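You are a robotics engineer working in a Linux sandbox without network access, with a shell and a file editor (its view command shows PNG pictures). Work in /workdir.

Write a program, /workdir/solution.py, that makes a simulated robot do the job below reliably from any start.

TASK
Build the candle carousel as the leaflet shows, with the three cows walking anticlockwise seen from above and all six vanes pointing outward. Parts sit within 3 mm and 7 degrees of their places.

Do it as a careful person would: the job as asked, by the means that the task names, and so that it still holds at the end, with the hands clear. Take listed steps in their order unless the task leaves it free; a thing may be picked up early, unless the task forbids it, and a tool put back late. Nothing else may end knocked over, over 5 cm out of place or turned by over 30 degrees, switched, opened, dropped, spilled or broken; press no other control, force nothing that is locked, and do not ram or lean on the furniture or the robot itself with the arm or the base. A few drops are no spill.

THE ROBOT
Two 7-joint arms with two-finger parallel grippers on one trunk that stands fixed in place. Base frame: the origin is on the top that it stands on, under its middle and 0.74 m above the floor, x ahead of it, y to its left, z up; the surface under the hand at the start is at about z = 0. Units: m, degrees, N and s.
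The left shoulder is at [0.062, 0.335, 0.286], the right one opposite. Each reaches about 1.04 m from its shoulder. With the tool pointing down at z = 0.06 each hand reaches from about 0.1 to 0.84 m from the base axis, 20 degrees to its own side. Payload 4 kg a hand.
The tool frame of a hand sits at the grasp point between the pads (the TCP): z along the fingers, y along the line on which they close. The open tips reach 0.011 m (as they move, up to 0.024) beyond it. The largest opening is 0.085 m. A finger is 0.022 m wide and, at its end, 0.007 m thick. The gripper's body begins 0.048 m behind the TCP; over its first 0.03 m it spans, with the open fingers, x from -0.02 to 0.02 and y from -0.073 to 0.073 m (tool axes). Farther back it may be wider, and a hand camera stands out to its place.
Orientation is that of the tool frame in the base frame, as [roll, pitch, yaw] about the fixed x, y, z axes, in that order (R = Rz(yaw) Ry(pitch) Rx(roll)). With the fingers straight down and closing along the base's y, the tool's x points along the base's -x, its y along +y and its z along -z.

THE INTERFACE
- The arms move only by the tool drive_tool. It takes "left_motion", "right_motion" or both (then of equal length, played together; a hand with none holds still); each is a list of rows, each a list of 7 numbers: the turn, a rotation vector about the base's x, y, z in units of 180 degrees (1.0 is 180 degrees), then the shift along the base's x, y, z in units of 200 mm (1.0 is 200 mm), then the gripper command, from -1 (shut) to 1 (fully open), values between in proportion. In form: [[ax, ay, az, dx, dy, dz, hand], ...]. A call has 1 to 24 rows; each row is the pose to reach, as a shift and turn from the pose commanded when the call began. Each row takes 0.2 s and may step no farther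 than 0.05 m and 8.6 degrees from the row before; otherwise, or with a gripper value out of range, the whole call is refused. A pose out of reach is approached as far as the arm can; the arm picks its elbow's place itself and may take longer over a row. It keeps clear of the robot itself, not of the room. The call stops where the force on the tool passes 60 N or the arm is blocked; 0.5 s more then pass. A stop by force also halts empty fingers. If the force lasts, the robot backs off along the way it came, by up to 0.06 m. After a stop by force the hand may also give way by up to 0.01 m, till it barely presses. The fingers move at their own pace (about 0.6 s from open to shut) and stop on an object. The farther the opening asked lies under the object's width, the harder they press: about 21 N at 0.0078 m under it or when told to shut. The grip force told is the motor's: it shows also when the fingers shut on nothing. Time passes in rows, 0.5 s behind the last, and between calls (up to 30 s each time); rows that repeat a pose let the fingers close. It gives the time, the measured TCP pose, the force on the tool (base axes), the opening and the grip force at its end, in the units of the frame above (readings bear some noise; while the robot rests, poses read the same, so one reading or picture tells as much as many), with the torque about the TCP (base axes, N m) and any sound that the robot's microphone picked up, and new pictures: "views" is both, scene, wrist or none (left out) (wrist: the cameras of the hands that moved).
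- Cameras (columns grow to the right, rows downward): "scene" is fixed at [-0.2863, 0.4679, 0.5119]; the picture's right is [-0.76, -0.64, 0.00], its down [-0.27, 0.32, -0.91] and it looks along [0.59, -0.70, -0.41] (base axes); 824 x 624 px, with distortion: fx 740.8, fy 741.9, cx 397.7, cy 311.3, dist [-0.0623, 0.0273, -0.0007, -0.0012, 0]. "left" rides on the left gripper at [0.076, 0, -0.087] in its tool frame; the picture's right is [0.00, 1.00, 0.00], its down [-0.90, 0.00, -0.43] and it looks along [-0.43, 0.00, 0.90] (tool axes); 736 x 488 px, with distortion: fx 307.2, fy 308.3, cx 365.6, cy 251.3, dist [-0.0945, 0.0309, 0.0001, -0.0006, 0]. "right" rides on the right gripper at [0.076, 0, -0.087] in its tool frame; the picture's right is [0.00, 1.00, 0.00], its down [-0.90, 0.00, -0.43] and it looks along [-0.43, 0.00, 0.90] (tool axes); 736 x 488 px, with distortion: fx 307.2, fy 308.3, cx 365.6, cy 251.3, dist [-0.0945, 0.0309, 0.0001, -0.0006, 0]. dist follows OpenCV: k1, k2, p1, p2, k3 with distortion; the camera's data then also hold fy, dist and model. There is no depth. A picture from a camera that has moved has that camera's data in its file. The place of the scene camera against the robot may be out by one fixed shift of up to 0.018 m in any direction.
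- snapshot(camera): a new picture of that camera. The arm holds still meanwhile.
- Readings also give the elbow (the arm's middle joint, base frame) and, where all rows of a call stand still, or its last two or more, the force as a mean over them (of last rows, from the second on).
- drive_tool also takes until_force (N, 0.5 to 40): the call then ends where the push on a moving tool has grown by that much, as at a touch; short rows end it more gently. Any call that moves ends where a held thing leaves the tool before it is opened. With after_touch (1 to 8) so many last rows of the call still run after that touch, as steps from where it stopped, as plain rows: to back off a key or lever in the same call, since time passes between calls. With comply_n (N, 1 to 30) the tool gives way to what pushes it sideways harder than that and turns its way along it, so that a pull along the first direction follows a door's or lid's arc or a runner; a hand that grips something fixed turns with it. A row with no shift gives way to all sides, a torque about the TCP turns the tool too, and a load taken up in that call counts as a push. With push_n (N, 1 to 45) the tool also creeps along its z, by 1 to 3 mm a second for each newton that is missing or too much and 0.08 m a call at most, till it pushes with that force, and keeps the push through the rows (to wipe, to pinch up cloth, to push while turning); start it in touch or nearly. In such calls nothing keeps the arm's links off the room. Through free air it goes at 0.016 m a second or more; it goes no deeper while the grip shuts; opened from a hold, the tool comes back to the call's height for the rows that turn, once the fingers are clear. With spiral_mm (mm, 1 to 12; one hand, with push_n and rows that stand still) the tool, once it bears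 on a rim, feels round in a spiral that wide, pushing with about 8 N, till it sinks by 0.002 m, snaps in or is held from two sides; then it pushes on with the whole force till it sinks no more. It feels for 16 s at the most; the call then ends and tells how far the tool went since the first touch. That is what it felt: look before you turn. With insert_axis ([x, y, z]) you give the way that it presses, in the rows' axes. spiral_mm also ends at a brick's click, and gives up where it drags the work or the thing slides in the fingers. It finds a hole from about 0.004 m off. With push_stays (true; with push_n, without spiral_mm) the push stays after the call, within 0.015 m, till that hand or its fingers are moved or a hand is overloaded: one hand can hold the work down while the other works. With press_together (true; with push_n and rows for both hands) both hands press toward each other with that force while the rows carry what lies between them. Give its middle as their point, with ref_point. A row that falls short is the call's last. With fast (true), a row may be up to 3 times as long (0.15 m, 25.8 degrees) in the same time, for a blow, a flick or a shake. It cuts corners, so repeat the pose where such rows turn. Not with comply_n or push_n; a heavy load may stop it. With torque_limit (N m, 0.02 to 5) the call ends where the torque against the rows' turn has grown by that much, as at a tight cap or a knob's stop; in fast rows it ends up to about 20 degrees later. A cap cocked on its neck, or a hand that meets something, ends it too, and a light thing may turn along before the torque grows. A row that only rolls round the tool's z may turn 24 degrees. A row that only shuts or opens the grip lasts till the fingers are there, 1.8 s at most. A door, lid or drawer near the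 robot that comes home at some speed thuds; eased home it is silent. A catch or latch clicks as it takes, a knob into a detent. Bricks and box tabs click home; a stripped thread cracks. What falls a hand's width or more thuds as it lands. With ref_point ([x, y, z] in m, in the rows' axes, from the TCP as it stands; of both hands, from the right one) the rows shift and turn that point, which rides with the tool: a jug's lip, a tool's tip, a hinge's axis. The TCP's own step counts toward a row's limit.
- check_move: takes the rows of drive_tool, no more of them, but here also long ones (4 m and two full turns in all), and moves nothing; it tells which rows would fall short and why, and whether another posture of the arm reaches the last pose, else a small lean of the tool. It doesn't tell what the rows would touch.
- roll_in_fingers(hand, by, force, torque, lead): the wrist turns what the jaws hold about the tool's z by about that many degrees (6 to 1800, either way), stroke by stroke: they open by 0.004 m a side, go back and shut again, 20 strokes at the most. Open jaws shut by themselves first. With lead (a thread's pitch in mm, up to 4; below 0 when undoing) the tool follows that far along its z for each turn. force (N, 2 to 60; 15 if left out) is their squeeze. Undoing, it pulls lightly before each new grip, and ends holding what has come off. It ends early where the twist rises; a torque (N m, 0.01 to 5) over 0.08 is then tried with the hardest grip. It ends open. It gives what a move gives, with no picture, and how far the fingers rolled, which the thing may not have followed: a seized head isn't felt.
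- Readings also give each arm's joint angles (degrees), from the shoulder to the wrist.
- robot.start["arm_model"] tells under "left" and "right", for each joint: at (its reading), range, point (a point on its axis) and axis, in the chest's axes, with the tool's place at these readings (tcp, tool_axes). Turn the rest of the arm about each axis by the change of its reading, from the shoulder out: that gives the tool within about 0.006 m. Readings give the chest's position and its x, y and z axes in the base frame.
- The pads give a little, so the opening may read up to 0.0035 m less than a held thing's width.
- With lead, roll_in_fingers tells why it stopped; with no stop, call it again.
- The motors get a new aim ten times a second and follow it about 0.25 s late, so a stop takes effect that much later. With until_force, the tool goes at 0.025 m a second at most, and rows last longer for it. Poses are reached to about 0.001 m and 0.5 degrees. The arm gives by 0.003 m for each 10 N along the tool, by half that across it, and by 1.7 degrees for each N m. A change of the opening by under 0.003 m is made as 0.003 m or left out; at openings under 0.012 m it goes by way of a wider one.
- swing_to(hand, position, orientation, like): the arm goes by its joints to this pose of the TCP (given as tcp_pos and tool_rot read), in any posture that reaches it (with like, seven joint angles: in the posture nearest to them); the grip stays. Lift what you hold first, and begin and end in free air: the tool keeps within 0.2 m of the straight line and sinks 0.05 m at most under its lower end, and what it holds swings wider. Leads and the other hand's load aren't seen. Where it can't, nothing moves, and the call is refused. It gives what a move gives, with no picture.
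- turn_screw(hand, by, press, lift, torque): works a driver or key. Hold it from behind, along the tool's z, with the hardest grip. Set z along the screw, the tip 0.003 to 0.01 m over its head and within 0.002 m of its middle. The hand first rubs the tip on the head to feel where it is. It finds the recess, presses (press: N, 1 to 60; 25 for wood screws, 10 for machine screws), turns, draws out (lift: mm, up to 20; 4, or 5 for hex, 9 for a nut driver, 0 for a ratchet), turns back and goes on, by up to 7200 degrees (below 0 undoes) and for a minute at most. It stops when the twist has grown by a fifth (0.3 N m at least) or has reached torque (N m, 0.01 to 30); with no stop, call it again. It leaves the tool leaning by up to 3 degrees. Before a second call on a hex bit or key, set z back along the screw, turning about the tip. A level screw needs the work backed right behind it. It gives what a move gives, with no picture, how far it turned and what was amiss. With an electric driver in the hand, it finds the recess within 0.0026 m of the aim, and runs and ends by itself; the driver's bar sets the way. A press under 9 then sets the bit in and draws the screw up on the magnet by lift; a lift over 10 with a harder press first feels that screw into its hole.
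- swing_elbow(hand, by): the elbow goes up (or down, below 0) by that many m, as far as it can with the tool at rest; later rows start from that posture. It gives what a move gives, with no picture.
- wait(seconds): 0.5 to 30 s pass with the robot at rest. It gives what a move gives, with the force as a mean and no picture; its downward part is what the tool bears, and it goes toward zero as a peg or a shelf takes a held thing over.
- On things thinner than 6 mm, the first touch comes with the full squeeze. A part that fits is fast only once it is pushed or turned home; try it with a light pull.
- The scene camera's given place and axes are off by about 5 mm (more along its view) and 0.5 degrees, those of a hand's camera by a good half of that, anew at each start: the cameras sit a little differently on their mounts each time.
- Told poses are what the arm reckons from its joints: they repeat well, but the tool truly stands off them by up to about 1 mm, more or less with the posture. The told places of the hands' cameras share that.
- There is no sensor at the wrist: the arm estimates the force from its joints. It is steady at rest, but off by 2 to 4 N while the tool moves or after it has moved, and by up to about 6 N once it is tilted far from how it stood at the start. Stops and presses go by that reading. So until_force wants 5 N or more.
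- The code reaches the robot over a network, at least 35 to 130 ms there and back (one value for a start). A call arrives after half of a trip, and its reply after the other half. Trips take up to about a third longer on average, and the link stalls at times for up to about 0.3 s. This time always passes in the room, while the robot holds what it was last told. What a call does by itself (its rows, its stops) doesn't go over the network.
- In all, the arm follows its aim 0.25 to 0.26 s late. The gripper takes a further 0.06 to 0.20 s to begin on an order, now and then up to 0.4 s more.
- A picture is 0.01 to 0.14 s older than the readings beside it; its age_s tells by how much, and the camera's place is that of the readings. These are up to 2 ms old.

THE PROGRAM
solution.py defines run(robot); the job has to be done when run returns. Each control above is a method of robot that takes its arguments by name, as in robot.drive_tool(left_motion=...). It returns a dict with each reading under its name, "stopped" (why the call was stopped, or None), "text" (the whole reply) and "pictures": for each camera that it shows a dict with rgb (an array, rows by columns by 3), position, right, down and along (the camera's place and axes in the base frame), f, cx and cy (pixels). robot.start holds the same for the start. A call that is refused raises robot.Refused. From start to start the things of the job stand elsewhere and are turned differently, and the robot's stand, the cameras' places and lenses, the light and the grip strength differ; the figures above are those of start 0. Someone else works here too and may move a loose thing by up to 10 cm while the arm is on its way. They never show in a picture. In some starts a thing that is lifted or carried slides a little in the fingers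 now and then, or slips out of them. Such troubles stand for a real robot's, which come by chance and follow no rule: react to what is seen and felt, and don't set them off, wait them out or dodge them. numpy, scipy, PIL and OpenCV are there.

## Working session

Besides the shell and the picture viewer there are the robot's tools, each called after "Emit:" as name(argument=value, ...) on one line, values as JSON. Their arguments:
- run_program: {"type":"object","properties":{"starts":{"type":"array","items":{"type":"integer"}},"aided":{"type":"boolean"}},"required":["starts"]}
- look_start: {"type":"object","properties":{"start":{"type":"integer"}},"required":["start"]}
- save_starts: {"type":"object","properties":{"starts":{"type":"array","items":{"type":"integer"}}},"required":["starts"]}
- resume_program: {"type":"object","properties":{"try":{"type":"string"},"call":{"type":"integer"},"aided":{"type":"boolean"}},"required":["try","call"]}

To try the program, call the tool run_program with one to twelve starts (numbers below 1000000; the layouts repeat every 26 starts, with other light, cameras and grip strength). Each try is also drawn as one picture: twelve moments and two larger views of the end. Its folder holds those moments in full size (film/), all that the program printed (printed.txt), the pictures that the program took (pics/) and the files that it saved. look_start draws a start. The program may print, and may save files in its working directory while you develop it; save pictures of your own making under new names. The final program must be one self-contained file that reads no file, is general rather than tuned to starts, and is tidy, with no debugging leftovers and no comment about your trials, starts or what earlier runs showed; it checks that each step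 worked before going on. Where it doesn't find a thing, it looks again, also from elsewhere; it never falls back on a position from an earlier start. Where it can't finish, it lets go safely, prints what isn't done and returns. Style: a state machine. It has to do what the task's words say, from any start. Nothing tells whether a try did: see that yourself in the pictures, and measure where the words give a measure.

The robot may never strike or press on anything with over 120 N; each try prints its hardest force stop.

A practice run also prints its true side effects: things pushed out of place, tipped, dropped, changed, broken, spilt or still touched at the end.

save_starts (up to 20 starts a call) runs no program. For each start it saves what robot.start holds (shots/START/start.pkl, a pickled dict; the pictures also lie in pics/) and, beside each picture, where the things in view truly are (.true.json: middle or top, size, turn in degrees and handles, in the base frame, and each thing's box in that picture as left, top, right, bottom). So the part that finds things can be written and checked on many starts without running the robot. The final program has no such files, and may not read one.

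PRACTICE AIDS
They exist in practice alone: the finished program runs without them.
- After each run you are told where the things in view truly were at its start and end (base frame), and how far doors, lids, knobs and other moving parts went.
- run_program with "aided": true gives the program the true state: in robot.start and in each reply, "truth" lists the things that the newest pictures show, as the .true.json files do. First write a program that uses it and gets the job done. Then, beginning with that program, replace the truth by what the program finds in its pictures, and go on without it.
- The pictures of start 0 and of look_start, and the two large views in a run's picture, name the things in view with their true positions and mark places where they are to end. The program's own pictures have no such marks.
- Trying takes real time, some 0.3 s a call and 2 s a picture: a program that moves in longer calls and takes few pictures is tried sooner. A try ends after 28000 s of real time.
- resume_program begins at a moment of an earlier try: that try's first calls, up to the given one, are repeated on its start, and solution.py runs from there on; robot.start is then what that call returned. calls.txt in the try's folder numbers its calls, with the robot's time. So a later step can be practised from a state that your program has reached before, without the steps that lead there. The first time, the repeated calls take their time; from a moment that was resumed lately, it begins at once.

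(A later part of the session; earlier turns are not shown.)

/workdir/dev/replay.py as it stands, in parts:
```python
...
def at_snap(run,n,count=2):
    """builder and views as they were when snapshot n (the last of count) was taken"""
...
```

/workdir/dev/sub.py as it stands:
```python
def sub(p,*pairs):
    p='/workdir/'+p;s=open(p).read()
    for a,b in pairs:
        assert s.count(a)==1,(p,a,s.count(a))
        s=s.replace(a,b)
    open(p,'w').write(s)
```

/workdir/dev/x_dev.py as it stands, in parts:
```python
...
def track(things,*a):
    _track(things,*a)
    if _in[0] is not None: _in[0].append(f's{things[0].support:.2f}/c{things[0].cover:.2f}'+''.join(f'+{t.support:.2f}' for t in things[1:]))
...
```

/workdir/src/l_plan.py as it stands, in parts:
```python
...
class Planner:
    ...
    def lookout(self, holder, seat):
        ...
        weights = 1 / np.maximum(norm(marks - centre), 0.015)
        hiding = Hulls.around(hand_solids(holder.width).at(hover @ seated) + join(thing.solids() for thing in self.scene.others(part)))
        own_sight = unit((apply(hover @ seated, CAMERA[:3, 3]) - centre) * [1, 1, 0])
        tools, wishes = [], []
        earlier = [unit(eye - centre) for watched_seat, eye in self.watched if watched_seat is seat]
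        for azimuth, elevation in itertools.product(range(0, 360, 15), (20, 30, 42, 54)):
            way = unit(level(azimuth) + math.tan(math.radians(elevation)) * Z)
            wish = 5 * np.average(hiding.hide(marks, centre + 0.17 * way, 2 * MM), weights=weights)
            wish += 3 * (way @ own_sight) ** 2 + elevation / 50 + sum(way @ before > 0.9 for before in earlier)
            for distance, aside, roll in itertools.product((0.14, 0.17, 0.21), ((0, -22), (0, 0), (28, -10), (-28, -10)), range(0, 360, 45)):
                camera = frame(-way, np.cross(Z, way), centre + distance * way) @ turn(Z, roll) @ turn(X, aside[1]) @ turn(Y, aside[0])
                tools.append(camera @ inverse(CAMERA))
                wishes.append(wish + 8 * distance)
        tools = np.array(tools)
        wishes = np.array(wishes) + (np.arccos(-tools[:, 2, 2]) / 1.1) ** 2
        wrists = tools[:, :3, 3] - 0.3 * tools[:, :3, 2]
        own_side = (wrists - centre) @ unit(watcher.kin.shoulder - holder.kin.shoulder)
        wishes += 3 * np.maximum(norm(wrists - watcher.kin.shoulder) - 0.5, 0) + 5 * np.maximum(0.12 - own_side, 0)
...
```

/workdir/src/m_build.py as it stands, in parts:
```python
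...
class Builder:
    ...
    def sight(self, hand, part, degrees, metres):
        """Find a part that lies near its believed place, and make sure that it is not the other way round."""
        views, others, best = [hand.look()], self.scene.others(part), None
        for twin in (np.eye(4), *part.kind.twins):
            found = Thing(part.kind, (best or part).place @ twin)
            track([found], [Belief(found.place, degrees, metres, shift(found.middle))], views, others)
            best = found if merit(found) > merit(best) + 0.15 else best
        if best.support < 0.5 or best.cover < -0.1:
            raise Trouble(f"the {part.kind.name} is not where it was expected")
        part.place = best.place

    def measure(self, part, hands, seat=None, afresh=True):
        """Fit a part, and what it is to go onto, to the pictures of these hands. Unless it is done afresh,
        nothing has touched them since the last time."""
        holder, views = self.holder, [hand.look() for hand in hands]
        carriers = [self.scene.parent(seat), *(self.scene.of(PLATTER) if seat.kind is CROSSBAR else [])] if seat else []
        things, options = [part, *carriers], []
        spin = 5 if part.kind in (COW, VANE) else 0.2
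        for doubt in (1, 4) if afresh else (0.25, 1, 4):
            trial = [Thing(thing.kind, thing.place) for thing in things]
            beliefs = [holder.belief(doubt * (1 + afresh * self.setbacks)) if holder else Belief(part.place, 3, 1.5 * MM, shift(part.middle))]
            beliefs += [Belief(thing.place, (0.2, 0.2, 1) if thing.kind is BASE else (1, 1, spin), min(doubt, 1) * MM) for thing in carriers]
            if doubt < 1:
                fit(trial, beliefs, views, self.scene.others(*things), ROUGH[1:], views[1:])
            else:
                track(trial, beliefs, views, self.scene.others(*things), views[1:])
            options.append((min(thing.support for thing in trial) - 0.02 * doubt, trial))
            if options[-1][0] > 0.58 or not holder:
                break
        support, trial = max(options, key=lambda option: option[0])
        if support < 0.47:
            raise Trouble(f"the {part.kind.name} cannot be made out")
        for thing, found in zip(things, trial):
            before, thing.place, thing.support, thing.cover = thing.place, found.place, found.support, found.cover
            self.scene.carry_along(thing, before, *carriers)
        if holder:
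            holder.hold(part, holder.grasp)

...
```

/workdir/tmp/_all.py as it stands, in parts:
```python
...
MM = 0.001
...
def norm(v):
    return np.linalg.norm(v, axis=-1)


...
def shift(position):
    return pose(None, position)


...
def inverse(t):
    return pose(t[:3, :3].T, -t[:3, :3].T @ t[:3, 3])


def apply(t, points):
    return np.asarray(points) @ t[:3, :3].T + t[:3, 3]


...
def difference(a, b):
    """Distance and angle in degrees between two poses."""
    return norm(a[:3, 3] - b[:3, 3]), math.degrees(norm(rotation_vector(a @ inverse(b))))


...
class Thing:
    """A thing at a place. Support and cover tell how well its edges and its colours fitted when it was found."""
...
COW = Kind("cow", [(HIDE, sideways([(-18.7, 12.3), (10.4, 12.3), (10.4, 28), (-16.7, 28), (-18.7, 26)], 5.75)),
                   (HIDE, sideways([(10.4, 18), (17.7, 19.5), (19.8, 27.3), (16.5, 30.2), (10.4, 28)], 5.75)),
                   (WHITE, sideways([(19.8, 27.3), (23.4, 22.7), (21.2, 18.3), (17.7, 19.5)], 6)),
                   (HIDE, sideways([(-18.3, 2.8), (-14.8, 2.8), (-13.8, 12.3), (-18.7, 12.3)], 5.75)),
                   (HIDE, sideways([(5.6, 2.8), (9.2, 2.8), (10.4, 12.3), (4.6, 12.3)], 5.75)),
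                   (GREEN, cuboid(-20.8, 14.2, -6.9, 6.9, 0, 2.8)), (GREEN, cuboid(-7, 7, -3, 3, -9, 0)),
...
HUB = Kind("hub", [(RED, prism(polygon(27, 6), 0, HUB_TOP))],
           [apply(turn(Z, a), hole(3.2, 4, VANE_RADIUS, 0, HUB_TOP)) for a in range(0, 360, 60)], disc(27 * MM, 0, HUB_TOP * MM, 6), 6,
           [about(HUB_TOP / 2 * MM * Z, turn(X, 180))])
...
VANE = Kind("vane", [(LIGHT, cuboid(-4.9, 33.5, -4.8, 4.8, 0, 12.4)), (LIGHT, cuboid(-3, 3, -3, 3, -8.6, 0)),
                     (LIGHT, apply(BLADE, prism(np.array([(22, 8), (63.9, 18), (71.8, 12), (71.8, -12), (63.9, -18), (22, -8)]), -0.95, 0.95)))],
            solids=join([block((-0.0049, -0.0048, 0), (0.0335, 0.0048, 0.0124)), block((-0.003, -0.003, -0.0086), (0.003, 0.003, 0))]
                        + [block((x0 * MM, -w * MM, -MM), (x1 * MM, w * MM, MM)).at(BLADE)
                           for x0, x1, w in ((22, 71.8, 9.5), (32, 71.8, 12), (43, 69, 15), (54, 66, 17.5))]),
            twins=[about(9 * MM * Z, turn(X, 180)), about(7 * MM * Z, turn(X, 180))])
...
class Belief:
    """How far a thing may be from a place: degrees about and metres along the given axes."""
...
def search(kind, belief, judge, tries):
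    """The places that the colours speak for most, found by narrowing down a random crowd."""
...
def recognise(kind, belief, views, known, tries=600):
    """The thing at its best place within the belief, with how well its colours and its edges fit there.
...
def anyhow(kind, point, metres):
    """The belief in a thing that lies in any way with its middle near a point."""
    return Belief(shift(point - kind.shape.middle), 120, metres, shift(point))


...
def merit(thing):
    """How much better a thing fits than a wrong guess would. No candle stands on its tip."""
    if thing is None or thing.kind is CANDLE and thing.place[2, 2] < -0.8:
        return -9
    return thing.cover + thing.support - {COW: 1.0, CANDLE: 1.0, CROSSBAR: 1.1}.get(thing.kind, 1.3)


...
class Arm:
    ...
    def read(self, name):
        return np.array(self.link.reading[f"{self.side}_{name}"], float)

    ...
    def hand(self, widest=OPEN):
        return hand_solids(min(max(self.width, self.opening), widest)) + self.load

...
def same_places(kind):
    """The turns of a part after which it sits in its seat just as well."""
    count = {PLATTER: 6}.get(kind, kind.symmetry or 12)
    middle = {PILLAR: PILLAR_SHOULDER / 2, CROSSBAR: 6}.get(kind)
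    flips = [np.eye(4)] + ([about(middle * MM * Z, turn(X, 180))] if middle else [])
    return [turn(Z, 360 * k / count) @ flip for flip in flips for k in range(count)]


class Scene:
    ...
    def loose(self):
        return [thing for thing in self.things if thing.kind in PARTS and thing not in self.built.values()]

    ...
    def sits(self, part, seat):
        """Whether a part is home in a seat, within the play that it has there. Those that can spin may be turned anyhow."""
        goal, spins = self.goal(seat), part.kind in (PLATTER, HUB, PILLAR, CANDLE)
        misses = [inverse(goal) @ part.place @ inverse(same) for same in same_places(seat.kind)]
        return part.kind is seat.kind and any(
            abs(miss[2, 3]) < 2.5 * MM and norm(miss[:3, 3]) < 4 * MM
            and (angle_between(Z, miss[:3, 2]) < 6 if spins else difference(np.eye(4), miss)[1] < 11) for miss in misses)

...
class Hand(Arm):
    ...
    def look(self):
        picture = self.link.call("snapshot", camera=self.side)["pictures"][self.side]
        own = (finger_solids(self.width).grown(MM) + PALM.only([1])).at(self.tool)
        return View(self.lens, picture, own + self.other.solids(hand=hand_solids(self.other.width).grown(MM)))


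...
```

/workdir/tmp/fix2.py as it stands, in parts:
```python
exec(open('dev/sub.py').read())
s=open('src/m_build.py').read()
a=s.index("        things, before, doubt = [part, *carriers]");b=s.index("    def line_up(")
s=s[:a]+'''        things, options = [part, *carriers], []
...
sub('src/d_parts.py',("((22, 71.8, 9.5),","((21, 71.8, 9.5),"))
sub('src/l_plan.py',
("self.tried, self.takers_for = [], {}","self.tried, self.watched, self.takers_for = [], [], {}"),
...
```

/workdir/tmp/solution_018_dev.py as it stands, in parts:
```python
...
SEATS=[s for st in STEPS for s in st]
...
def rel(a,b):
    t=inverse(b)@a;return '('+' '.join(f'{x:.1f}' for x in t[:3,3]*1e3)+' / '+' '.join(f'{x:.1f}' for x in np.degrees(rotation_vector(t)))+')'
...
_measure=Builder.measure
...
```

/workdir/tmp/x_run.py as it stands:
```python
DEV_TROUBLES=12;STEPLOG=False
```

```bash
cd /workdir && export OPENBLAS_NUM_THREADS=1 && (timeout 400 python3 tmp/t_sight.py 0 > tmp/s0.txt 2>&1 & timeout 400 python3 tmp/t_sight.py 1 > tmp/s1.txt 2>&1; wait); cat tmp/s0.txt; tail -n +8 tmp/s1.txt
```

```text
platter [0.86 0.87 0.88 0.89 0.91]
cow [0.38 0.69 0.71 0.74 0.77]
pillar [0.54 0.72 0.73 0.75 0.78]
candle [0.66 0.71 0.72 0.74 0.78]
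crossbar [0.8  0.83 0.84 0.85 0.87]
hub [0.84 0.85 0.87 0.92 0.93]
vane [0.41 0.54 0.73 0.77 0.82]
7_start26 352 cow [(0.38, -0.95), (0.38, -0.95)] -> s0.38 c-0.34 [164.39  -7.78  22.8 ] up [-0.45  0.51  0.73] was [115.36  23.92   6.82] [-0.01  1.   -0.04] gap 4.4 0.8s
7_start27 71 vane [(0.71, 0.97), (0.5, 0.57), (0.51, 0.51)] -> s0.71 c0.97 [ 120.63 -143.17   11.74] up [ 0.08 -0.96  0.26] was [ 119.9  -143.46   11.32] [ 0.11 -0.97  0.24] gap 1.4 0.6s
7_start27 726 vane [(0.72, 0.98), (0.64, 0.76), (0.56, 0.85)] -> s0.82 c0.99 [333.6   72.06   8.34] up [-0.24 -0.3   0.92] was [340.21  76.9   17.96] [-0.01 -1.    0.01] gap 0.5 0.8s
7_start27 932 vane [(0.71, 0.98), (0.61, 0.98), (0.61, 0.98)] -> s0.72 c0.98 [334.73  72.23  10.62] up [-0.27 -0.33  0.9 ] was [334.02  72.04   8.17] [-0.23 -0.33  0.92] gap 2.1 0.6s
7_start32 658 vane [(0.75, 0.93), (0.65, 0.95), (0.64, 0.94)] -> s0.77 c0.93 [434.71 140.07  20.91] up [ 0.01 -0.48  0.88] was [434.74 137.6   22.21] [-0.01 -0.42  0.91] gap 6.7 0.5s
7_start35 73 vane [(0.46, 0.82), (0.48, 0.74), (0.53, 0.81)] -> s0.86 c0.97 [ 120.78 -152.69   10.33] up [ 0.09 -0.96  0.26] was [ 119.9  -160.31   15.41] [-0.   -0.01  1.  ] gap 0.0 0.4s
7_start36 1152 vane [(0.75, 0.95), (0.52, 0.32), (0.52, 0.39)] -> s0.75 c0.95 [478.95 106.49  11.31] up [ 0.11 -0.96  0.26] was [478.53 106.86  11.11] [ 0.09 -0.96  0.26] gap 0.6 0.6s
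7_start37 597 vane [(0.73, 0.97), (0.63, 0.97), (0.62, 0.98)] -> s0.65 c0.97 [117.96 157.37  12.77] up [-0.21  0.35 -0.91] was [120.08 156.49  11.64] [-0.08 -0.47  0.88] gap -2.0 1.0s
7_start49 72 vane [(0.51, 0.67), (0.48, 0.67), (0.5, 0.68)] -> s0.88 c0.76 [394.26 159.47  10.62] up [ 0.09 -0.96  0.25] was [400.08 154.79  15.71] [0.01 0.01 1.  ] gap 0.1 0.5s
8_start55 796 vane [(0.73, 0.98), (0.53, 0.98), (0.54, 0.98)] -> s0.73 c0.98 [137.17 -25.27   7.65] up [-0.23 -0.33  0.92] was [136.58 -27.02   8.26] [-0.23 -0.33  0.92] gap 0.5 0.6s
8_start55 1094 vane [(0.66, 0.94), (0.69, 0.97), (0.75, 0.98)] -> s0.79 c0.98 [132.73 -56.14   7.29] up [-0.23 -0.33  0.92] was [141.38 -57.22  19.49] [-0.41 -0.37  0.83] gap -0.0 0.6s
8_start55 1156 vane [(0.71, 0.96), (0.6, 0.98), (0.64, 0.98)] -> s0.75 c0.96 [132.5  -56.31   6.8 ] up [-0.22 -0.33  0.92] was [135.23 -57.84  12.53] [-0.39 -0.36  0.85] gap -0.4 0.6s
8_start56 667 vane [(0.73, 0.87), (0.5, 0.65), (0.47, 0.75)] -> s0.75 c0.88 [250.88 224.08   8.09] up [ 0.1  -0.92  0.37] was [260.12 223.04  14.8 ] [0.   0.02 1.  ] gap -3.6 0.6s
8_start64 115 vane [(0.75, 0.97), (0.5, 0.58), (0.39, 0.88)] -> s0.75 c0.97 [382.02 237.63  11.  ] up [ 0.1  -0.96  0.25] was [379.93 236.62  12.12] [ 0.15 -0.99  0.06] gap 0.8 0.7s
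8_start64 604 vane [(0.73, 0.93), (0.45, 0.94), (0.45, 0.94)] -> s0.73 c0.93 [259.8  78.1   8. ] up [-0.23 -0.32  0.92] was [260.18  76.72  11.94] [-0.07 -0.48  0.88] gap 0.7 0.6s
8_start65 73 vane [(0.51, 0.92), (0.59, 0.84), (0.6, 0.85)] -> s0.88 c0.98 [284.12  40.18   9.42] up [ 0.   -0.9   0.44] was [280.46  45.6   14.56] [-0.02 -0.03  1.  ] gap 0.4 0.4s
8_start65 755 vane [(0.41, 0.54), (0.4, 0.65), (0.41, 0.67)] -> s0.76 c0.95 [284.09  37.27   9.38] up [ 0.   -0.89  0.45] was [286.03  38.26   9.53] [-0.1   0.2   0.97] gap 0.2 0.6s
8_start65 1023 vane [(0.75, 0.97), (0.57, 0.95), (0.57, 0.94)] -> s0.75 c0.96 [433.93 163.01   9.13] up [-0.24 -0.33  0.92] was [432.66 164.25   8.15] [-0.23 -0.31  0.92] gap 1.7 0.7s
8_start66 1204 vane [(0.46, 0.42), (0.49, 0.41), (0.47, 0.4)] -> s0.71 c0.97 [349.45 117.43   8.94] up [ 0.01  0.3  -0.95] was [359.17 114.15  10.99] [ 0.07  0.85 -0.52] gap 0.5 0.7s
8_start69 69 vane [(0.56, 0.73), (0.57, 0.88), (0.53, 0.82)] -> s0.80 c0.89 [127.13  40.44  11.3 ] up [ 0.09 -0.96  0.25] was [120.02  40.2   17.45] [-0.01  0.    1.  ] gap 0.9 0.7s
8_start69 815 vane [(0.49, 0.27), (0.47, 0.4), (0.46, 0.41)] -> s0.84 c0.93 [127.64  40.28  10.48] up [ 0.1  -0.96  0.25] was [130.19  40.97  16.53] [0.34 0.08 0.94] gap 0.1 0.7s
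8_start69 927 vane [(0.44, 0.37), (0.47, 0.4), (0.49, 0.56)] -> s0.84 c0.94 [127.96  41.25  11.78] up [ 0.08 -0.96  0.25] was [131.99  41.3   18.88] [ 0.31 -0.01  0.95] gap 1.2 0.7s
8_start70 70 vane [(0.67, 0.51), (0.62, 0.94), (0.64, 0.86)] -> s0.67 c0.85 [ 122.98 -197.74   21.52] up [-0.16  0.31 -0.94] was [ 119.52 -200.78   21.94] [ 0.34  0.46 -0.82] gap 7.9 0.6s
8_start71 860 vane [(0.75, 0.97), (0.64, 0.98), (0.63, 0.97)] -> s0.76 c0.97 [356.56 -79.01   8.55] up [-0.25 -0.32  0.91] was [356.87 -79.31   6.27] [-0.23 -0.31  0.92] gap 0.7 0.7s
8_start72 862 vane [(0.75, 0.94), (0.7, 0.96), (0.72, 0.96)] -> s0.79 c0.96 [396.71 -22.72  16.89] up [ 0.18 -0.44  0.88] was [395.18 -20.95  19.7 ] [ 0.15 -0.39  0.91] gap -3.3 0.7s
7_start27 54 vane [(0.74, 0.9), (0.5, 0.41), (0.48, 0.43)] -> s0.74 c0.90 [ 221.95 -158.87   11.15] up [ 0.09 -0.96  0.26] was [ 222.01 -158.8    10.26] [ 0.09 -0.96  0.26] gap 0.8 0.9s
7_start27 93 vane [(0.75, 0.98), (0.45, 0.87), (0.5, 0.58)] -> s0.76 c0.98 [360.12 277.44   8.87] up [-0.13 -0.73  0.67] was [360.4  276.9    9.38] [-0.14 -0.73  0.67] gap 1.0 0.6s
7_start27 930 vane [(0.73, 0.95), (0.56, 0.97), (0.53, 0.97)] -> s0.75 c0.97 [334.21  72.18   8.49] up [-0.23 -0.33  0.92] was [332.29  71.68  10.74] [-0.07 -0.43  0.9 ] gap 1.4 0.6s
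7_start32 415 pillar [(0.54, 0.75)] -> s0.68 c0.83 [ 451.87 -402.41   82.78] up [ 0.  0. -1.] was [ 455.27 -404.09   81.03] [ 0. -0.  1.] gap 14.3 0.8s
7_start32 1335 vane [(0.75, 0.98), (0.56, 0.97), (0.55, 0.97)] -> s0.74 c0.98 [106.81  72.4    6.66] up [-0.23 -0.33  0.91] was [106.85  70.34   4.2 ] [-0.22 -0.35  0.91] gap -0.4 0.5s
7_start36 73 vane [(0.53, 0.66), (0.51, 0.87), (0.46, 0.73)] -> s0.78 c0.87 [379.54 168.81  12.21] up [ 0.08 -0.96  0.25] was [380.33 175.32  17.42] [0. 0. 1.] gap 1.6 0.6s
7_start37 262 cow [(0.63, 0.57), (0.56, 0.42)] -> s0.70 c0.56 [ 358.54 -369.44   15.36] up [-0.93  0.02  0.38] was [ 375.35 -373.03   19.45] [0.01 0.02 1.  ] gap -2.3 0.9s
7_start47 74 vane [(0.66, 0.95), (0.49, 0.72), (0.51, 0.65)] -> s0.73 c0.95 [ 125.92 -236.64   10.8 ] up [ 0.1  -0.96  0.25] was [ 120.52 -242.92   16.28] [ 0.01 -0.45  0.89] gap 0.4 0.6s
8_start55 55 vane [(0.75, 0.98), (0.63, 0.98), (0.65, 0.98)] -> s0.75 c0.98 [287.44 -88.12  15.02] up [ 0.01 -0.46  0.89] was [288.35 -87.01  14.66] [ 0.02 -0.43  0.9 ] gap 0.8 0.6s
8_start55 1090 vane [(0.53, 0.91), (0.43, 0.92), (0.48, 0.93)] -> s0.74 c0.88 [134.51 -56.43   9.26] up [-0.24 -0.33  0.91] was [140.46 -45.34  32.43] [ 0.59 -0.52  0.61] gap 1.7 0.6s
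8_start55 1095 vane [(0.66, 0.96), (0.73, 0.98), (0.74, 0.98)] -> s0.73 c0.98 [134.21 -58.66  12.6 ] up [-0.23  0.35 -0.91] was [135.45 -60.05  15.25] [-0.46 -0.36  0.81] gap -3.0 0.7s
8_start55 1159 vane [(0.75, 0.98), (0.63, 0.97), (0.56, 0.96)] -> s0.75 c0.98 [133.54 -55.68   8.97] up [-0.25 -0.33  0.91] was [133.84 -56.6   10.42] [-0.29 -0.34  0.9 ] gap 1.3 0.5s
8_start64 92 vane [(0.71, 0.94), (0.47, 0.47), (0.38, 0.86)] -> s0.72 c0.95 [ 126.28 -218.23    9.28] up [ 0.08 -0.95  0.31] was [ 120.19 -222.84   20.57] [ 0.34 -0.88  0.33] gap -0.7 0.6s
8_start64 585 vane [(0.74, 0.81), (0.53, 0.91), (0.59, 0.81)] -> s0.73 c0.80 [354.26 164.53  12.01] up [-0.09 -0.49  0.87] was [354.16 165.26  11.21] [-0.08 -0.48  0.87] gap 1.2 0.6s
8_start64 965 vane [(0.71, 0.51), (0.54, 0.49), (0.52, 0.22)] -> s0.50 c0.68 [ 131.77 -215.77   14.62] up [ 0.19 -0.85  0.49] was [ 126.38 -218.03   10.08] [ 0.09 -0.95  0.31] gap -1.5 0.5s
8_start65 94 vane [(0.56, 0.53), (0.53, 0.67), (0.53, 0.77)] -> s0.70 c0.91 [ 134.13 -156.31   15.81] up [ 0.04 -0.78  0.63] was [ 119.9  -153.77   19.64] [-0.27  0.46  0.85] gap 3.3 0.6s
8_start65 919 vane [(0.74, 0.88), (0.52, 0.41), (0.52, 0.24)] -> s0.75 c0.88 [284.61  37.35   9.46] up [-0.   -0.89  0.46] was [284.05  39.06   7.52] [-0.02 -0.89  0.46] gap 0.4 0.7s
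8_start66 73 vane [(0.44, 0.9), (0.45, 0.85), (0.52, 0.39)] -> s0.74 c0.91 [433.   256.22  10.78] up [ 0.08 -0.96  0.25] was [440.36 257.3   16.75] [-0.02 -0.01  1.  ] gap 0.2 0.7s
8_start69 53 vane [(0.74, 0.98), (0.6, 0.98), (0.62, 0.98)] -> s0.74 c0.98 [259.72 -21.19  24.81] up [0.   0.01 1.  ] was [259.61 -21.06  24.47] [-0.  0.  1.] gap 10.7 0.6s
8_start69 810 vane [(0.33, 0.76), (0.51, 0.79), (0.43, 0.93)] -> s0.89 c0.97 [126.95  40.47  10.84] up [ 0.09 -0.96  0.26] was [127.46  43.52  21.26] [ 0.37 -0.41 -0.83] gap 0.5 0.5s
8_start69 871 vane [(0.49, 0.39), (0.48, 0.5), (0.47, 0.55)] -> s0.83 c0.95 [127.76  40.88  11.22] up [ 0.09 -0.96  0.25] was [131.13  41.04  17.84] [0.32 0.06 0.95] gap 0.8 0.8s
8_start69 987 vane [(0.51, 0.46), (0.53, 0.53), (0.51, 0.55)] -> s0.88 c0.95 [127.84  41.01  11.51] up [ 0.08 -0.96  0.25] was [131.99  40.83  18.99] [ 0.29 -0.02  0.96] gap 1.0 0.5s
8_start70 645 vane [(0.61, 0.69), (0.61, 0.74), (0.61, 0.72)] -> s0.77 c0.77 [ 129.06 -202.61    8.85] up [-0.    0.3  -0.95] was [ 125.35 -198.72   14.78] [-0.29 -0.5   0.82] gap 0.1 0.6s
8_start72 72 vane [(0.48, 0.82), (0.48, 0.79), (0.5, 0.81)] -> s0.83 c0.96 [433.96 283.12   9.45] up [ 0.08 -0.96  0.26] was [440.1  277.36  15.33] [ 0.   -0.01  1.  ] gap -1.0 0.7s
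```

```bash
cd /workdir && cat > tmp/ed.py <<'EOF'
exec(open('dev/sub.py').read())
sub('src/m_build.py',
('''        """Find a part that lies near its believed place, and make sure that it is not the other way round."""
        views, others, best = [hand.look()], self.scene.others(part), None
        for twin in (np.eye(4), *part.kind.twins):
            found = Thing(part.kind, (best or part).place @ twin)
            track([found], [Belief(found.place, degrees, metres, shift(found.middle))], views, others)
            best = found if merit(found) > merit(best) + 0.15 else best
        if best.support < 0.5 or best.cover < -0.1:
''','''        """Find a part that lies near its believed place, and make sure that it is not the other way round or on another face."""
        views, others, best = [hand.look()], self.scene.others(part), None

        def better(place, margin):
            found = Thing(part.kind, place)
            track([found], [Belief(place, degrees, metres, shift(found.middle))], views, others)
            return found if merit(found) > merit(best) + margin else best

        for twin in (np.eye(4), *part.kind.twins):
            best = better((best or part).place @ twin, 0.15)
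        if part.kind in (COW, VANE) and best.support < 0.7:
            rolled = recognise(part.kind, anyhow(part.kind, part.middle, 0.01), views, others, 6000)
            best = better(rolled.place, 0.1) if rolled else best
        if best.support < 0.5 or best.cover < -0.1:
            self.scene.things.remove(part)
'''),
('''if holder else Belief(part.place, 3, 1.5 * MM, shift(part.middle))]''','''if holder else Belief(part.place, 4, 1.5 * MM)]'''),
('''        spin = 5 if part.kind in (COW, VANE) else 0.2
''','''        play = {COW: (1, 1, 5), VANE: (1, 1, 5), HUB: (0.3, 0.3, 0.2)}.get(part.kind, (1, 1, 0.2))
'''),
('''else (1, 1, spin), min''','''else play, min'''))
sub('src/l_plan.py',
('''            wish += 3 * (way @ own_sight) ** 2 + elevation / 50 + sum(way @ before > 0.9 for before in earlier)
''','''            wish += 3 * (way @ own_sight) ** 2 + elevation / (12 if part.kind is HUB else 50) + sum(way @ before > 0.9 for before in earlier)
'''))
EOF
python3 tmp/ed.py && python3 dev/build.py dev tmp/x_run.py && cat dev/x_dev.py && cat dev/rehearse.sh && cat dev/t_fake.py | head -80; grep -n -B3 "does not sit" runs/018_start*/log.txt | cut -c1-260
```

```text
# development hooks: logging, stored surveys, saved states
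import base64,pickle,time,zlib
np.set_printoptions(precision=2,suppress=True,linewidth=200)
KINDS={k.name:k for k in list(globals().values()) if isinstance(k,Kind)}
SEATS=[s for st in STEPS for s in st]
_log=open('log.txt','w');_calls=open('calls.pkl','wb');_t0=time.time();_B=[None];_n=[0]
def LOG(*a):
    print(f"[{_n[0]} {_B[0].link.reading['clock']:.0f}s {time.time()-_t0:.0f}r]",*a,file=_log,flush=True)
_call=Link.call
def call(self,name,**k):
    try: r=_call(self,name,**k)
    except Trouble as t:
        LOG('  REFUSED',name,k,t,[np.degrees(h.joints) for h in _B[0].hands]);raise
    _n[0]+=1;pickle.dump((_n[0],name,k,{a:v for a,v in r.items() if a!='pictures'}),_calls);_calls.flush()
    if name=='snapshot':
        h=[h for h in _B[0].hands if h.side==k['camera']][0]
        pickle.dump(dict(side=h.side,reading={k:v for k,v in self.reading.items() if k not in('pictures','text')},state=state_of(_B[0]),picture=r['pictures'][h.side]),open(f'snap{_n[0]:04d}.pkl','wb'))
    if r.get('stopped'): LOG('  STOPPED',name,r['stopped'],k.get('like',''),[np.degrees(h.joints) for h in _B[0].hands] if name=='swing_to' else '')
    return r
Link.call=call
def rel(a,b):
    t=inverse(b)@a;return '('+' '.join(f'{x:.1f}' for x in t[:3,3]*1e3)+' / '+' '.join(f'{x:.1f}' for x in np.degrees(rotation_vector(t)))+')'
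_sight=Builder.sight
def sight(self,hand,part,*a):
    p=part.place;_in[0]=[]
    try: return _sight(self,hand,part,*a)
    finally: LOG('  sight',part.kind.name,rel(part.place,p),*_in[0]);_in[0]=None
Builder.sight=sight
_track=track;_in=[None]
def track(things,*a):
    _track(things,*a)
    if _in[0] is not None: _in[0].append(f's{things[0].support:.2f}/c{things[0].cover:.2f}'+''.join(f'+{t.support:.2f}' for t in things[1:]))
_measure=Builder.measure
def measure(self,part,hands,seat=None,afresh=True):
    p,q=part.place,seat and self.scene.parent(seat).place
    _in[0]=[]
    try: _measure(self,part,hands,seat,afresh)
    finally: tr,_in[0]=_in[0],None;LOG('  measure' if afresh else '   fine',len(hands),part.kind.name,rel(part.place,p),f's{part.support:.2f}/c{part.cover:.2f}',*(('parent',rel(self.scene.parent(seat).place,q),f's{self.scene.parent(seat).support:.2f} | off',rel(part.place@inverse(self.plan.same),self.scene.goal(seat))) if seat else ()),*(tr if len(tr)>afresh or part.support<.6 else ()))
Builder.measure=measure
_enter=Builder.enter
def enter(self,gate,aside):
    r=_enter(self,gate,aside);LOG('  ENTER',self.holder.part.kind.name,gate,aside*1e3,'IN' if r else 'rim',rel(self.holder.part.place@inverse(self.plan.same),self.scene.goal(self.plan.seat)));return r
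Builder.enter=enter
_drive=Arm.drive;_low=[None]
def drive(self,targets,**o):
    r=_drive(self,targets,**o)
    if _low[0] is not None:
        pl=_B[0].plan;g=_B[0].scene.goal(pl.seat)@pl.same if isinstance(pl,Fitting) else pl.tool if isinstance(pl,Drag) else pl.place
        LOG('   step',((self.part.place if self.part else self.tool)[:3,3]-g[:3,3])*1e3,'lag',(self.tool[:3,3]-self.aim[:3,3])*1e3,'F',self.read('wrist_force')-_low[0])
    return r
Arm.drive=drive
_lower=Hand.lower
def lower(self,*a):
    _low[0]=self.read('wrist_force') if STEPLOG else None
    try: return _lower(self,*a)
    finally: _low[0]=None
Hand.lower=lower;STEPLOG=True
def state_of(b):
    sc=b.scene;ix=sc.things.index
    return dict(wall=sc.wall,things=[(t.kind.name,t.place) for t in sc.things],built={SEATS.index(s):ix(t) for s,t in sc.built.items()},
      lens=[h.lens.offset for h in b.hands],flags={k:getattr(b,k) for k in('to_build','surveyed','passes','setbacks')},tones=[h.lens.table_tone for h in b.hands],
      hands=[dict(part=ix(h.part) if h.part else None,grasp=h.grasp.columns if h.grasp else None,opening=h.opening,aim=h.aim) for h in b.hands])
def restore(b,d):
    sc=b.scene;sc.wall=d['wall'];sc.things=[Thing(KINDS[n],T) for n,T in d['things']];sc.built={SEATS[i]:sc.things[j] for i,j in d.get('built',{}).items()}
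    b.__dict__.update(d.get('flags',{}))
    for h,o,t in zip(b.hands,d['lens'],d['tones']): h.lens.offset,h.lens.table_tone=o,t
    for h,x in zip(b.hands,d.get('hands',())):
        h.opening,h.aim=x['opening'],x['aim']
        if x['part'] is not None: h.part,h.grasp=sc.things[x['part']],Grasps(*x['grasp']);h.load=h.part.kind.solids.at(inverse(h.grasp.tools[0]))
def describe(p):
    if p is None: return ''
    if isinstance(p,Drag): return f'{p.hand.side} {p.part.kind.name} at {p.part.middle*1e3} way {p.way*1e3} cost {p.cost:.2f} z{p.tool[:3,2]}'
    g=p.grasp;s=f'cost {p.cost:.2f} w{g.widths[0]*1e3:.0f} o{g.openings[0]*1e3:.0f} z{g.tools[0][:3,2]} x{g.tools[0][:3,0]} tip{apply(g.tools[0],tip_reach(g.widths[0])*Z)*1e3}'
    if isinstance(p,Pick): s=f'{p.hand.side} {p.part.kind.name}{"" if p.to_build else " ASIDE"} at {p.part.middle*1e3} up{p.part.place[2,:3]} '+s
    if isinstance(p,Fitting): s=f'seat {SEATS.index(p.seat)} '+s
    return s
def wrap(name):
    f=getattr(Builder,name)
    def g(self):
        LOG(name.upper(),describe(self.plan) if name in('pick','drag','pass_on','carry') else '')
        if name in('choose','examine','survey','recover','finish'):
            pickle.dump(dict(state_of(self),name=name,n=_n[0],reading={k:v for k,v in self.link.reading.items() if k not in('pictures','text')}),open(f'state{_n[0]:04d}.pkl','wb'))
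        try: return f(self)
        except Trouble as t: LOG('TROUBLE',t);raise
    setattr(Builder,name,g)
for _s in ('survey','choose','drag','pick','examine','pass_on','carry','insert','release','lay_down','recover','finish','give_up'):
    if hasattr(Builder,_s): wrap(_s)
def DEV_SKIP(robot): return ()
def run(robot):
    if RESUME:
        st=dict(RESUME['reading']);st.update(robot.start);st['pictures']={s:dict(RESUME['lenses'][s],rgb=np.zeros((488,736,3),'u1')) for s in('left','right')}
        class R:
            start=st;Refused=robot.Refused
            def __getattr__(s,n): return getattr(robot,n)
        b=_B[0]=Builder(R());restore(b,RESUME);_n[0]=RESUME['n'];state=getattr(b,RESUME['name'])
    else:
        b=_B[0]=Builder(robot);key=np.r_[robot.start['left_tcp_pos'],robot.start['right_tcp_pos']]
        d=min(STOCK,key=lambda d:norm(d['key']-key),default=None)
        if d and norm(d['key']-key)<.002: restore(b,d);state=b.choose
        else: state=b.survey
    for k in DEV_SKIP(robot): [st.clear() for st in STEPS if st and st[0].kind.name==k]
    global MOST_TROUBLES;MOST_TROUBLES=globals().get('DEV_TROUBLES',6)
    b.run(state);LOG('END',len(b.scene.built));print('built',len(b.scene.built),'troubles',b.troubles,'calls',_n[0],f'real {time.time()-_t0:.0f}','MB',__import__('resource').getrusage(0).ru_maxrss//1000)
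#!/bin/bash
# rehearse layouts on two cores
export OPENBLAS_NUM_THREADS=1; cd /workdir
printf '%s\n' "$@" | xargs -P2 -I{} sh -c 'python3 dev/t_fake.py {} > tmp/fk{}.txt 2>&1'
for s in "$@"; do tr '\n' ' ' < tmp/fk$s.txt; echo; done
# plan-only rehearsal with the kinematic robot: vision and contact are stubbed
import os,sys
def setup(s):
    global _log,_calls
    os.makedirs(f'/workdir/tmp/fake/start{s}',exist_ok=True);os.chdir(f'/workdir/tmp/fake/start{s}');os.system('rm -f *.pkl');_log=open('log.txt','w');_calls=open('calls.pkl','wb');_n[0]=0
os.chdir('/workdir/tmp/fake')
exec(open('/workdir/dev/lib.py').read());exec(open('/workdir/dev/fake.py').read())
STOCK=[pickle.load(open(f'/workdir/tmp/stock{s}.pkl','rb')) for s in range(26)];RESUME=None
exec(open('/workdir/dev/x_dev.py').read());_log=sys.stdout;DEV_TROUBLES=1;MOST_PICKS=26
Hand.look=lambda s:None
Builder.sight=lambda *a:None
Builder.measure=lambda *a:None
Scene.take_stock=lambda *a:None
def shut(s,g): s.set_fingers(0);s.link.robot.w[s.side]=g.widths[0];s.link.reading[s.side+'_gripper_width']=g.widths[0]
Hand.shut=shut
def lower(h,most,firm):
    if not h.part: return h.slide(shift(-.004*Z)@h.aim)
    pl=_B[0].plan;g=_B[0].scene.goal(pl.seat)@pl.same if isinstance(pl,Fitting) else pl.place
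    h.slide(shift(-min(most,h.part.place[2,3]-g[2,3]+(.0015 if isinstance(pl,Fitting) else .001))*Z)@h.aim)
Hand.lower=lower
if __name__=='__main__':
  for s in map(int,sys.argv[1:]):
    setup(s);print('==',s,end=' ');t=time.time();_t0=t
    try: run(FakeRobot(s))
    except Exception as e:
        import traceback;traceback.print_exc()
    L=open('log.txt').read();print('    picks',L.count('PICK'),'aside',L.count('ASIDE'),'passes',L.count('PASS_ON'),'lay',L.count('LAY_DOWN'),flush=True)
runs/018_start59/log.txt-213-[767 1134s 2632r]   ENTER vane 0 [0. 0. 0.] IN (-0.2 -0.5 -0.7 / -0.0 0.2 -0.1)
runs/018_start59/log.txt-214-[767 1134s 2632r] RELEASE 
runs/018_start59/log.txt-215-[771 1136s 2643r]   measure 2 vane (0.9 -0.4 3.0 / -0.2 7.2 0.1) s0.59/c0.54 parent (-0.4 0.2 0.0 / 1.8 0.6 -0.3) s0.91 | off (0.2 -0.3 2.9 / -0.5 5.5 0.3) s0.59/c0.54+0.91
runs/018_start59/log.txt:216:[771 1136s 2643r] TROUBLE the vane does not sit in its place
--
runs/018_start67/log.txt-305-[1072 1629s 3644r]   ENTER vane 0 [0. 0. 0.] IN (0.2 0.1 -0.1 / 0.3 0.1 0.3)
runs/018_start67/log.txt-306-[1072 1629s 3644r] RELEASE 
runs/018_start67/log.txt-307-[1076 1632s 3651r]   measure 2 vane (1.7 -0.7 2.3 / -0.9 8.4 0.3) s0.67/c0.72 parent (0.0 0.5 -0.5 / 2.2 -1.5 0.4) s0.85 | off (1.1 -0.5 3.6 / -0.8 5.8 0.2)
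runs/018_start67/log.txt:308:[1076 1632s 3651r] TROUBLE the vane does not sit in its place
--
runs/018_start69/log.txt-295-[1162 2055s 3875r]   ENTER vane 0 [0. 0. 0.] IN (-0.1 0.5 -1.0 / 0.4 -0.3 0.0)
runs/018_start69/log.txt-296-[1162 2055s 3875r] RELEASE 
runs/018_start69/log.txt-297-[1166 2057s 3882r]   measure 2 vane (1.1 -0.8 4.0 / -1.0 8.7 -0.2) s0.67/c0.44 parent (0.1 0.0 -0.7 / -0.1 -2.3 -0.3) s0.90 | off (-0.0 -0.2 4.5 / -0.8 6.0 0.1)
runs/018_start69/log.txt:298:[1166 2057s 3882r] TROUBLE the vane does not sit in its place
--
runs/018_start72/log.txt-337-[1190 1767s 3831r]   ENTER vane 0 [0. 0. 0.] IN (-0.3 -0.4 -0.9 / -0.6 0.3 0.0)
runs/018_start72/log.txt-338-[1190 1767s 3831r] RELEASE 
runs/018_start72/log.txt-339-[1194 1771s 3840r]   measure 2 vane (1.8 0.9 -1.7 / 0.9 2.4 -0.6) s0.63/c0.79 parent (0.1 0.0 0.9 / -2.4 0.9 -0.2) s0.83 | off (0.5 0.3 -2.7 / 0.7 0.2 -0.4)
runs/018_start72/log.txt:340:[1194 1771s 3840r] TROUBLE the vane does not sit in its place
```

```bash
cd /workdir && export OPENBLAS_NUM_THREADS=1 && ls runs/018_start59 | grep -v pkl; ls runs/018* -d; cat > tmp/t_rel.py <<'EOF'
exec(open('/workdir/dev/replay.py').read())
import re
cases=[]
for f in sorted(glob.glob('/workdir/runs/018_start*/log.txt')):
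    L=open(f).read().splitlines();seat=None
    for i,l in enumerate(L):
        m=re.search(r'CARRY seat (\d+)',l)
        if m: seat=int(m[1])
        if 'RELEASE' in l and 'measure 2' in L[i+1]:
            cases.append((f.split('/')[3],int(L[i+1][1:].split()[0]),seat,L[i+1]))
for run,n,seat,l in cases[int(sys.argv[1])::2]:
    b,vs=at_snap(run,n,2);seat=SEATS[seat]
    goal=b.scene.goal(seat)
    part=min((p for p in b.scene.loose() if p.kind is seat.kind),key=lambda p:norm(p.middle-apply(goal,p.shape.middle)))
    class H:
        def __init__(s,v): s.look=lambda:v
    try: _measure(b,part,[H(v) for v in vs],seat)
    except Trouble as t: print(run,n,t);continue
    same=min(same_places(part.kind),key=lambda s:difference(b.scene.goal(seat),part.place@inverse(s))[1])
    print(run[4:],n,part.kind.name,'OK ' if b.scene.sits(part,seat) else 'BAD',rel(part.place@inverse(same),b.scene.goal(seat)),f's{part.support:.2f}','| was',re.search(r'off (\(.*?\))',l)[1],re.search(r's[\d.]+/',l)[0],flush=True)
EOF
(timeout 550 python3 tmp/t_rel.py 0 > tmp/s0.txt 2>&1 & timeout 550 python3 tmp/t_rel.py 1 > tmp/s1.txt 2>&1; wait); cat tmp/s0.txt tmp/s1.txt | grep -c OK; cat tmp/s0.txt tmp/s1.txt | grep -v OK;  cat tmp/s0.txt | grep vane
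```

```text
calls.txt
film
film.png
log.txt
pics
printed.txt
solution.py
runs/018_start54
runs/018_start55
runs/018_start56
runs/018_start59
runs/018_start64
runs/018_start65
runs/018_start66
runs/018_start67
runs/018_start69
runs/018_start70
runs/018_start71
runs/018_start72
192
start54 666 vane OK  (0.3 -0.1 0.6 / 0.2 3.1 -0.1) s0.84 | was (0.3 -0.0 0.6 / 0.3 3.1 -0.1) s0.84/
start54 792 vane OK  (0.4 0.3 0.8 / -0.0 3.3 -0.1) s0.89 | was (0.4 0.3 0.8 / 0.0 3.3 -0.1) s0.89/
start54 928 vane OK  (0.3 0.2 0.7 / -0.2 3.6 -0.3) s0.85 | was (0.3 0.2 0.7 / -0.2 3.5 -0.3) s0.85/
start55 743 vane OK  (0.1 0.1 0.3 / 0.0 0.6 -3.0) s0.82 | was (0.1 0.1 0.3 / 0.0 0.6 -3.0) s0.82/
start55 837 vane OK  (0.3 0.1 0.7 / -0.1 3.3 0.2) s0.77 | was (0.3 0.0 0.7 / -0.1 3.3 0.2) s0.77/
start55 1009 vane OK  (0.3 0.0 0.7 / -0.9 2.7 -1.0) s0.80 | was (0.3 0.0 0.7 / -1.0 2.7 -1.1) s0.80/
start56 846 vane OK  (0.3 0.0 0.7 / -0.3 3.1 -0.1) s0.88 | was (0.3 0.0 0.7 / -0.3 3.1 -0.2) s0.87/
start56 986 vane OK  (0.4 0.0 0.6 / -0.2 3.7 0.2) s0.88 | was (0.5 0.0 0.3 / 0.0 2.7 0.2) s0.69/
start56 1130 vane OK  (0.2 0.3 0.8 / -0.3 3.2 -0.2) s0.84 | was (0.2 0.3 0.8 / -0.3 3.2 -0.2) s0.84/
start59 683 vane OK  (0.3 -0.0 0.6 / -0.2 3.2 0.2) s0.88 | was (0.3 0.0 0.6 / -0.2 3.2 0.1) s0.87/
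start59 904 vane OK  (0.2 0.2 0.7 / -0.2 3.3 -0.0) s0.88 | was (0.4 0.6 0.5 / 1.7 1.7 -0.1) s0.69/
start59 1027 vane OK  (0.4 0.2 0.7 / -0.1 3.5 -0.1) s0.84 | was (0.4 0.2 0.6 / -0.1 3.5 -0.1) s0.84/
start64 762 vane OK  (0.1 0.0 0.9 / 0.1 3.1 -0.2) s0.84 | was (0.1 0.0 0.9 / 0.1 3.2 -0.2) s0.84/
start64 892 vane OK  (0.3 -0.1 0.9 / -0.2 3.5 -0.0) s0.78 | was (0.3 -0.1 0.8 / -0.2 3.5 -0.1) s0.78/
start64 1023 vane OK  (0.4 0.2 0.6 / 0.3 3.3 0.2) s0.81 | was (0.4 0.2 0.6 / 0.4 3.3 0.1) s0.80/
start65 747 vane OK  (0.3 -0.1 0.8 / -0.0 3.2 -0.3) s0.85 | was (0.3 -0.1 0.8 / -0.1 3.3 -0.3) s0.85/
start65 911 vane OK  (0.3 0.2 0.6 / -0.1 3.2 0.0) s0.85 | was (0.3 0.2 0.6 / -0.1 3.1 0.0) s0.85/
start65 1092 vane OK  (0.5 -0.1 0.8 / -0.4 3.4 -0.1) s0.83 | was (0.5 -0.2 0.8 / -0.4 3.4 -0.1) s0.83/
start66 1010 vane OK  (0.5 -0.2 0.8 / -0.2 3.2 0.1) s0.81 | was (0.5 -0.2 0.8 / -0.2 3.2 0.1) s0.81/
start66 1131 vane OK  (0.2 -0.1 0.7 / -0.3 3.2 -0.1) s0.82 | was (0.2 -0.1 0.7 / -0.3 3.2 -0.1) s0.82/
start66 1335 vane OK  (0.4 0.2 0.7 / 0.5 3.5 0.1) s0.85 | was (0.4 0.2 0.7 / 0.2 3.6 0.1) s0.85/
start67 702 vane OK  (0.3 0.1 0.6 / 0.2 3.2 -0.1) s0.85 | was (0.3 0.1 0.6 / 0.1 3.1 -0.1) s0.85/
start67 815 vane OK  (0.4 0.1 0.8 / 0.0 3.3 -0.3) s0.89 | was (0.4 0.1 0.8 / 0.0 3.3 -0.3) s0.89/
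start67 981 vane OK  (0.2 0.1 0.5 / -0.3 3.6 -0.1) s0.84 | was (0.4 0.2 0.6 / -0.9 2.8 -1.6) s0.78/
start69 756 vane OK  (0.4 0.0 0.8 / -0.3 3.7 -0.3) s0.88 | was (0.4 0.0 0.8 / -0.3 3.7 -0.3) s0.88/
start69 1166 vane OK  (0.3 0.1 0.8 / 0.4 3.0 -0.0) s0.86 | was (-0.0 -0.2 4.5 / -0.8 6.0 0.1) s0.67/
start69 1353 vane OK  (0.5 -0.0 0.7 / 0.2 3.3 -0.0) s0.88 | was (0.5 -0.0 0.7 / 0.2 3.3 0.0) s0.88/
start70 748 vane OK  (0.3 0.0 0.7 / -0.2 3.2 -0.0) s0.86 | was (0.3 0.0 0.7 / -0.1 3.2 -0.0) s0.86/
start70 927 vane OK  (0.2 0.3 0.8 / -0.2 3.4 -0.1) s0.88 | was (0.2 0.3 0.8 / -0.2 3.4 -0.1) s0.88/
start70 1235 vane OK  (0.4 -0.2 0.7 / -0.5 3.4 -0.3) s0.84 | was (0.4 -0.2 0.7 / -0.5 3.4 -0.2) s0.83/
start71 754 vane OK  (1.2 -0.1 0.7 / -1.8 -0.8 -0.6) s0.68 | was (1.2 -0.1 0.7 / -1.9 -0.8 -0.6) s0.69/
start71 850 vane OK  (0.4 -0.3 0.7 / -0.1 3.7 0.0) s0.86 | was (0.3 -0.3 0.7 / -0.1 3.6 0.0) s0.86/
start71 999 vane OK  (0.3 0.1 0.7 / 0.2 3.5 -0.4) s0.87 | was (0.3 -0.5 1.0 / -2.9 4.5 -0.5) s0.73/
start72 900 vane OK  (0.2 0.1 0.7 / 0.2 3.2 -0.2) s0.82 | was (0.3 -0.5 0.9 / -3.0 4.0 0.4) s0.71/
start72 1134 vane OK  (0.4 0.1 0.7 / 1.0 3.1 0.2) s0.77 | was (0.3 0.1 0.7 / 1.0 3.1 0.2) s0.78/
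start72 1310 vane OK  (0.3 -0.2 0.6 / -0.7 3.6 0.2) s0.81 | was (0.6 -0.1 0.4 / -0.5 2.2 0.2) s0.67/
```

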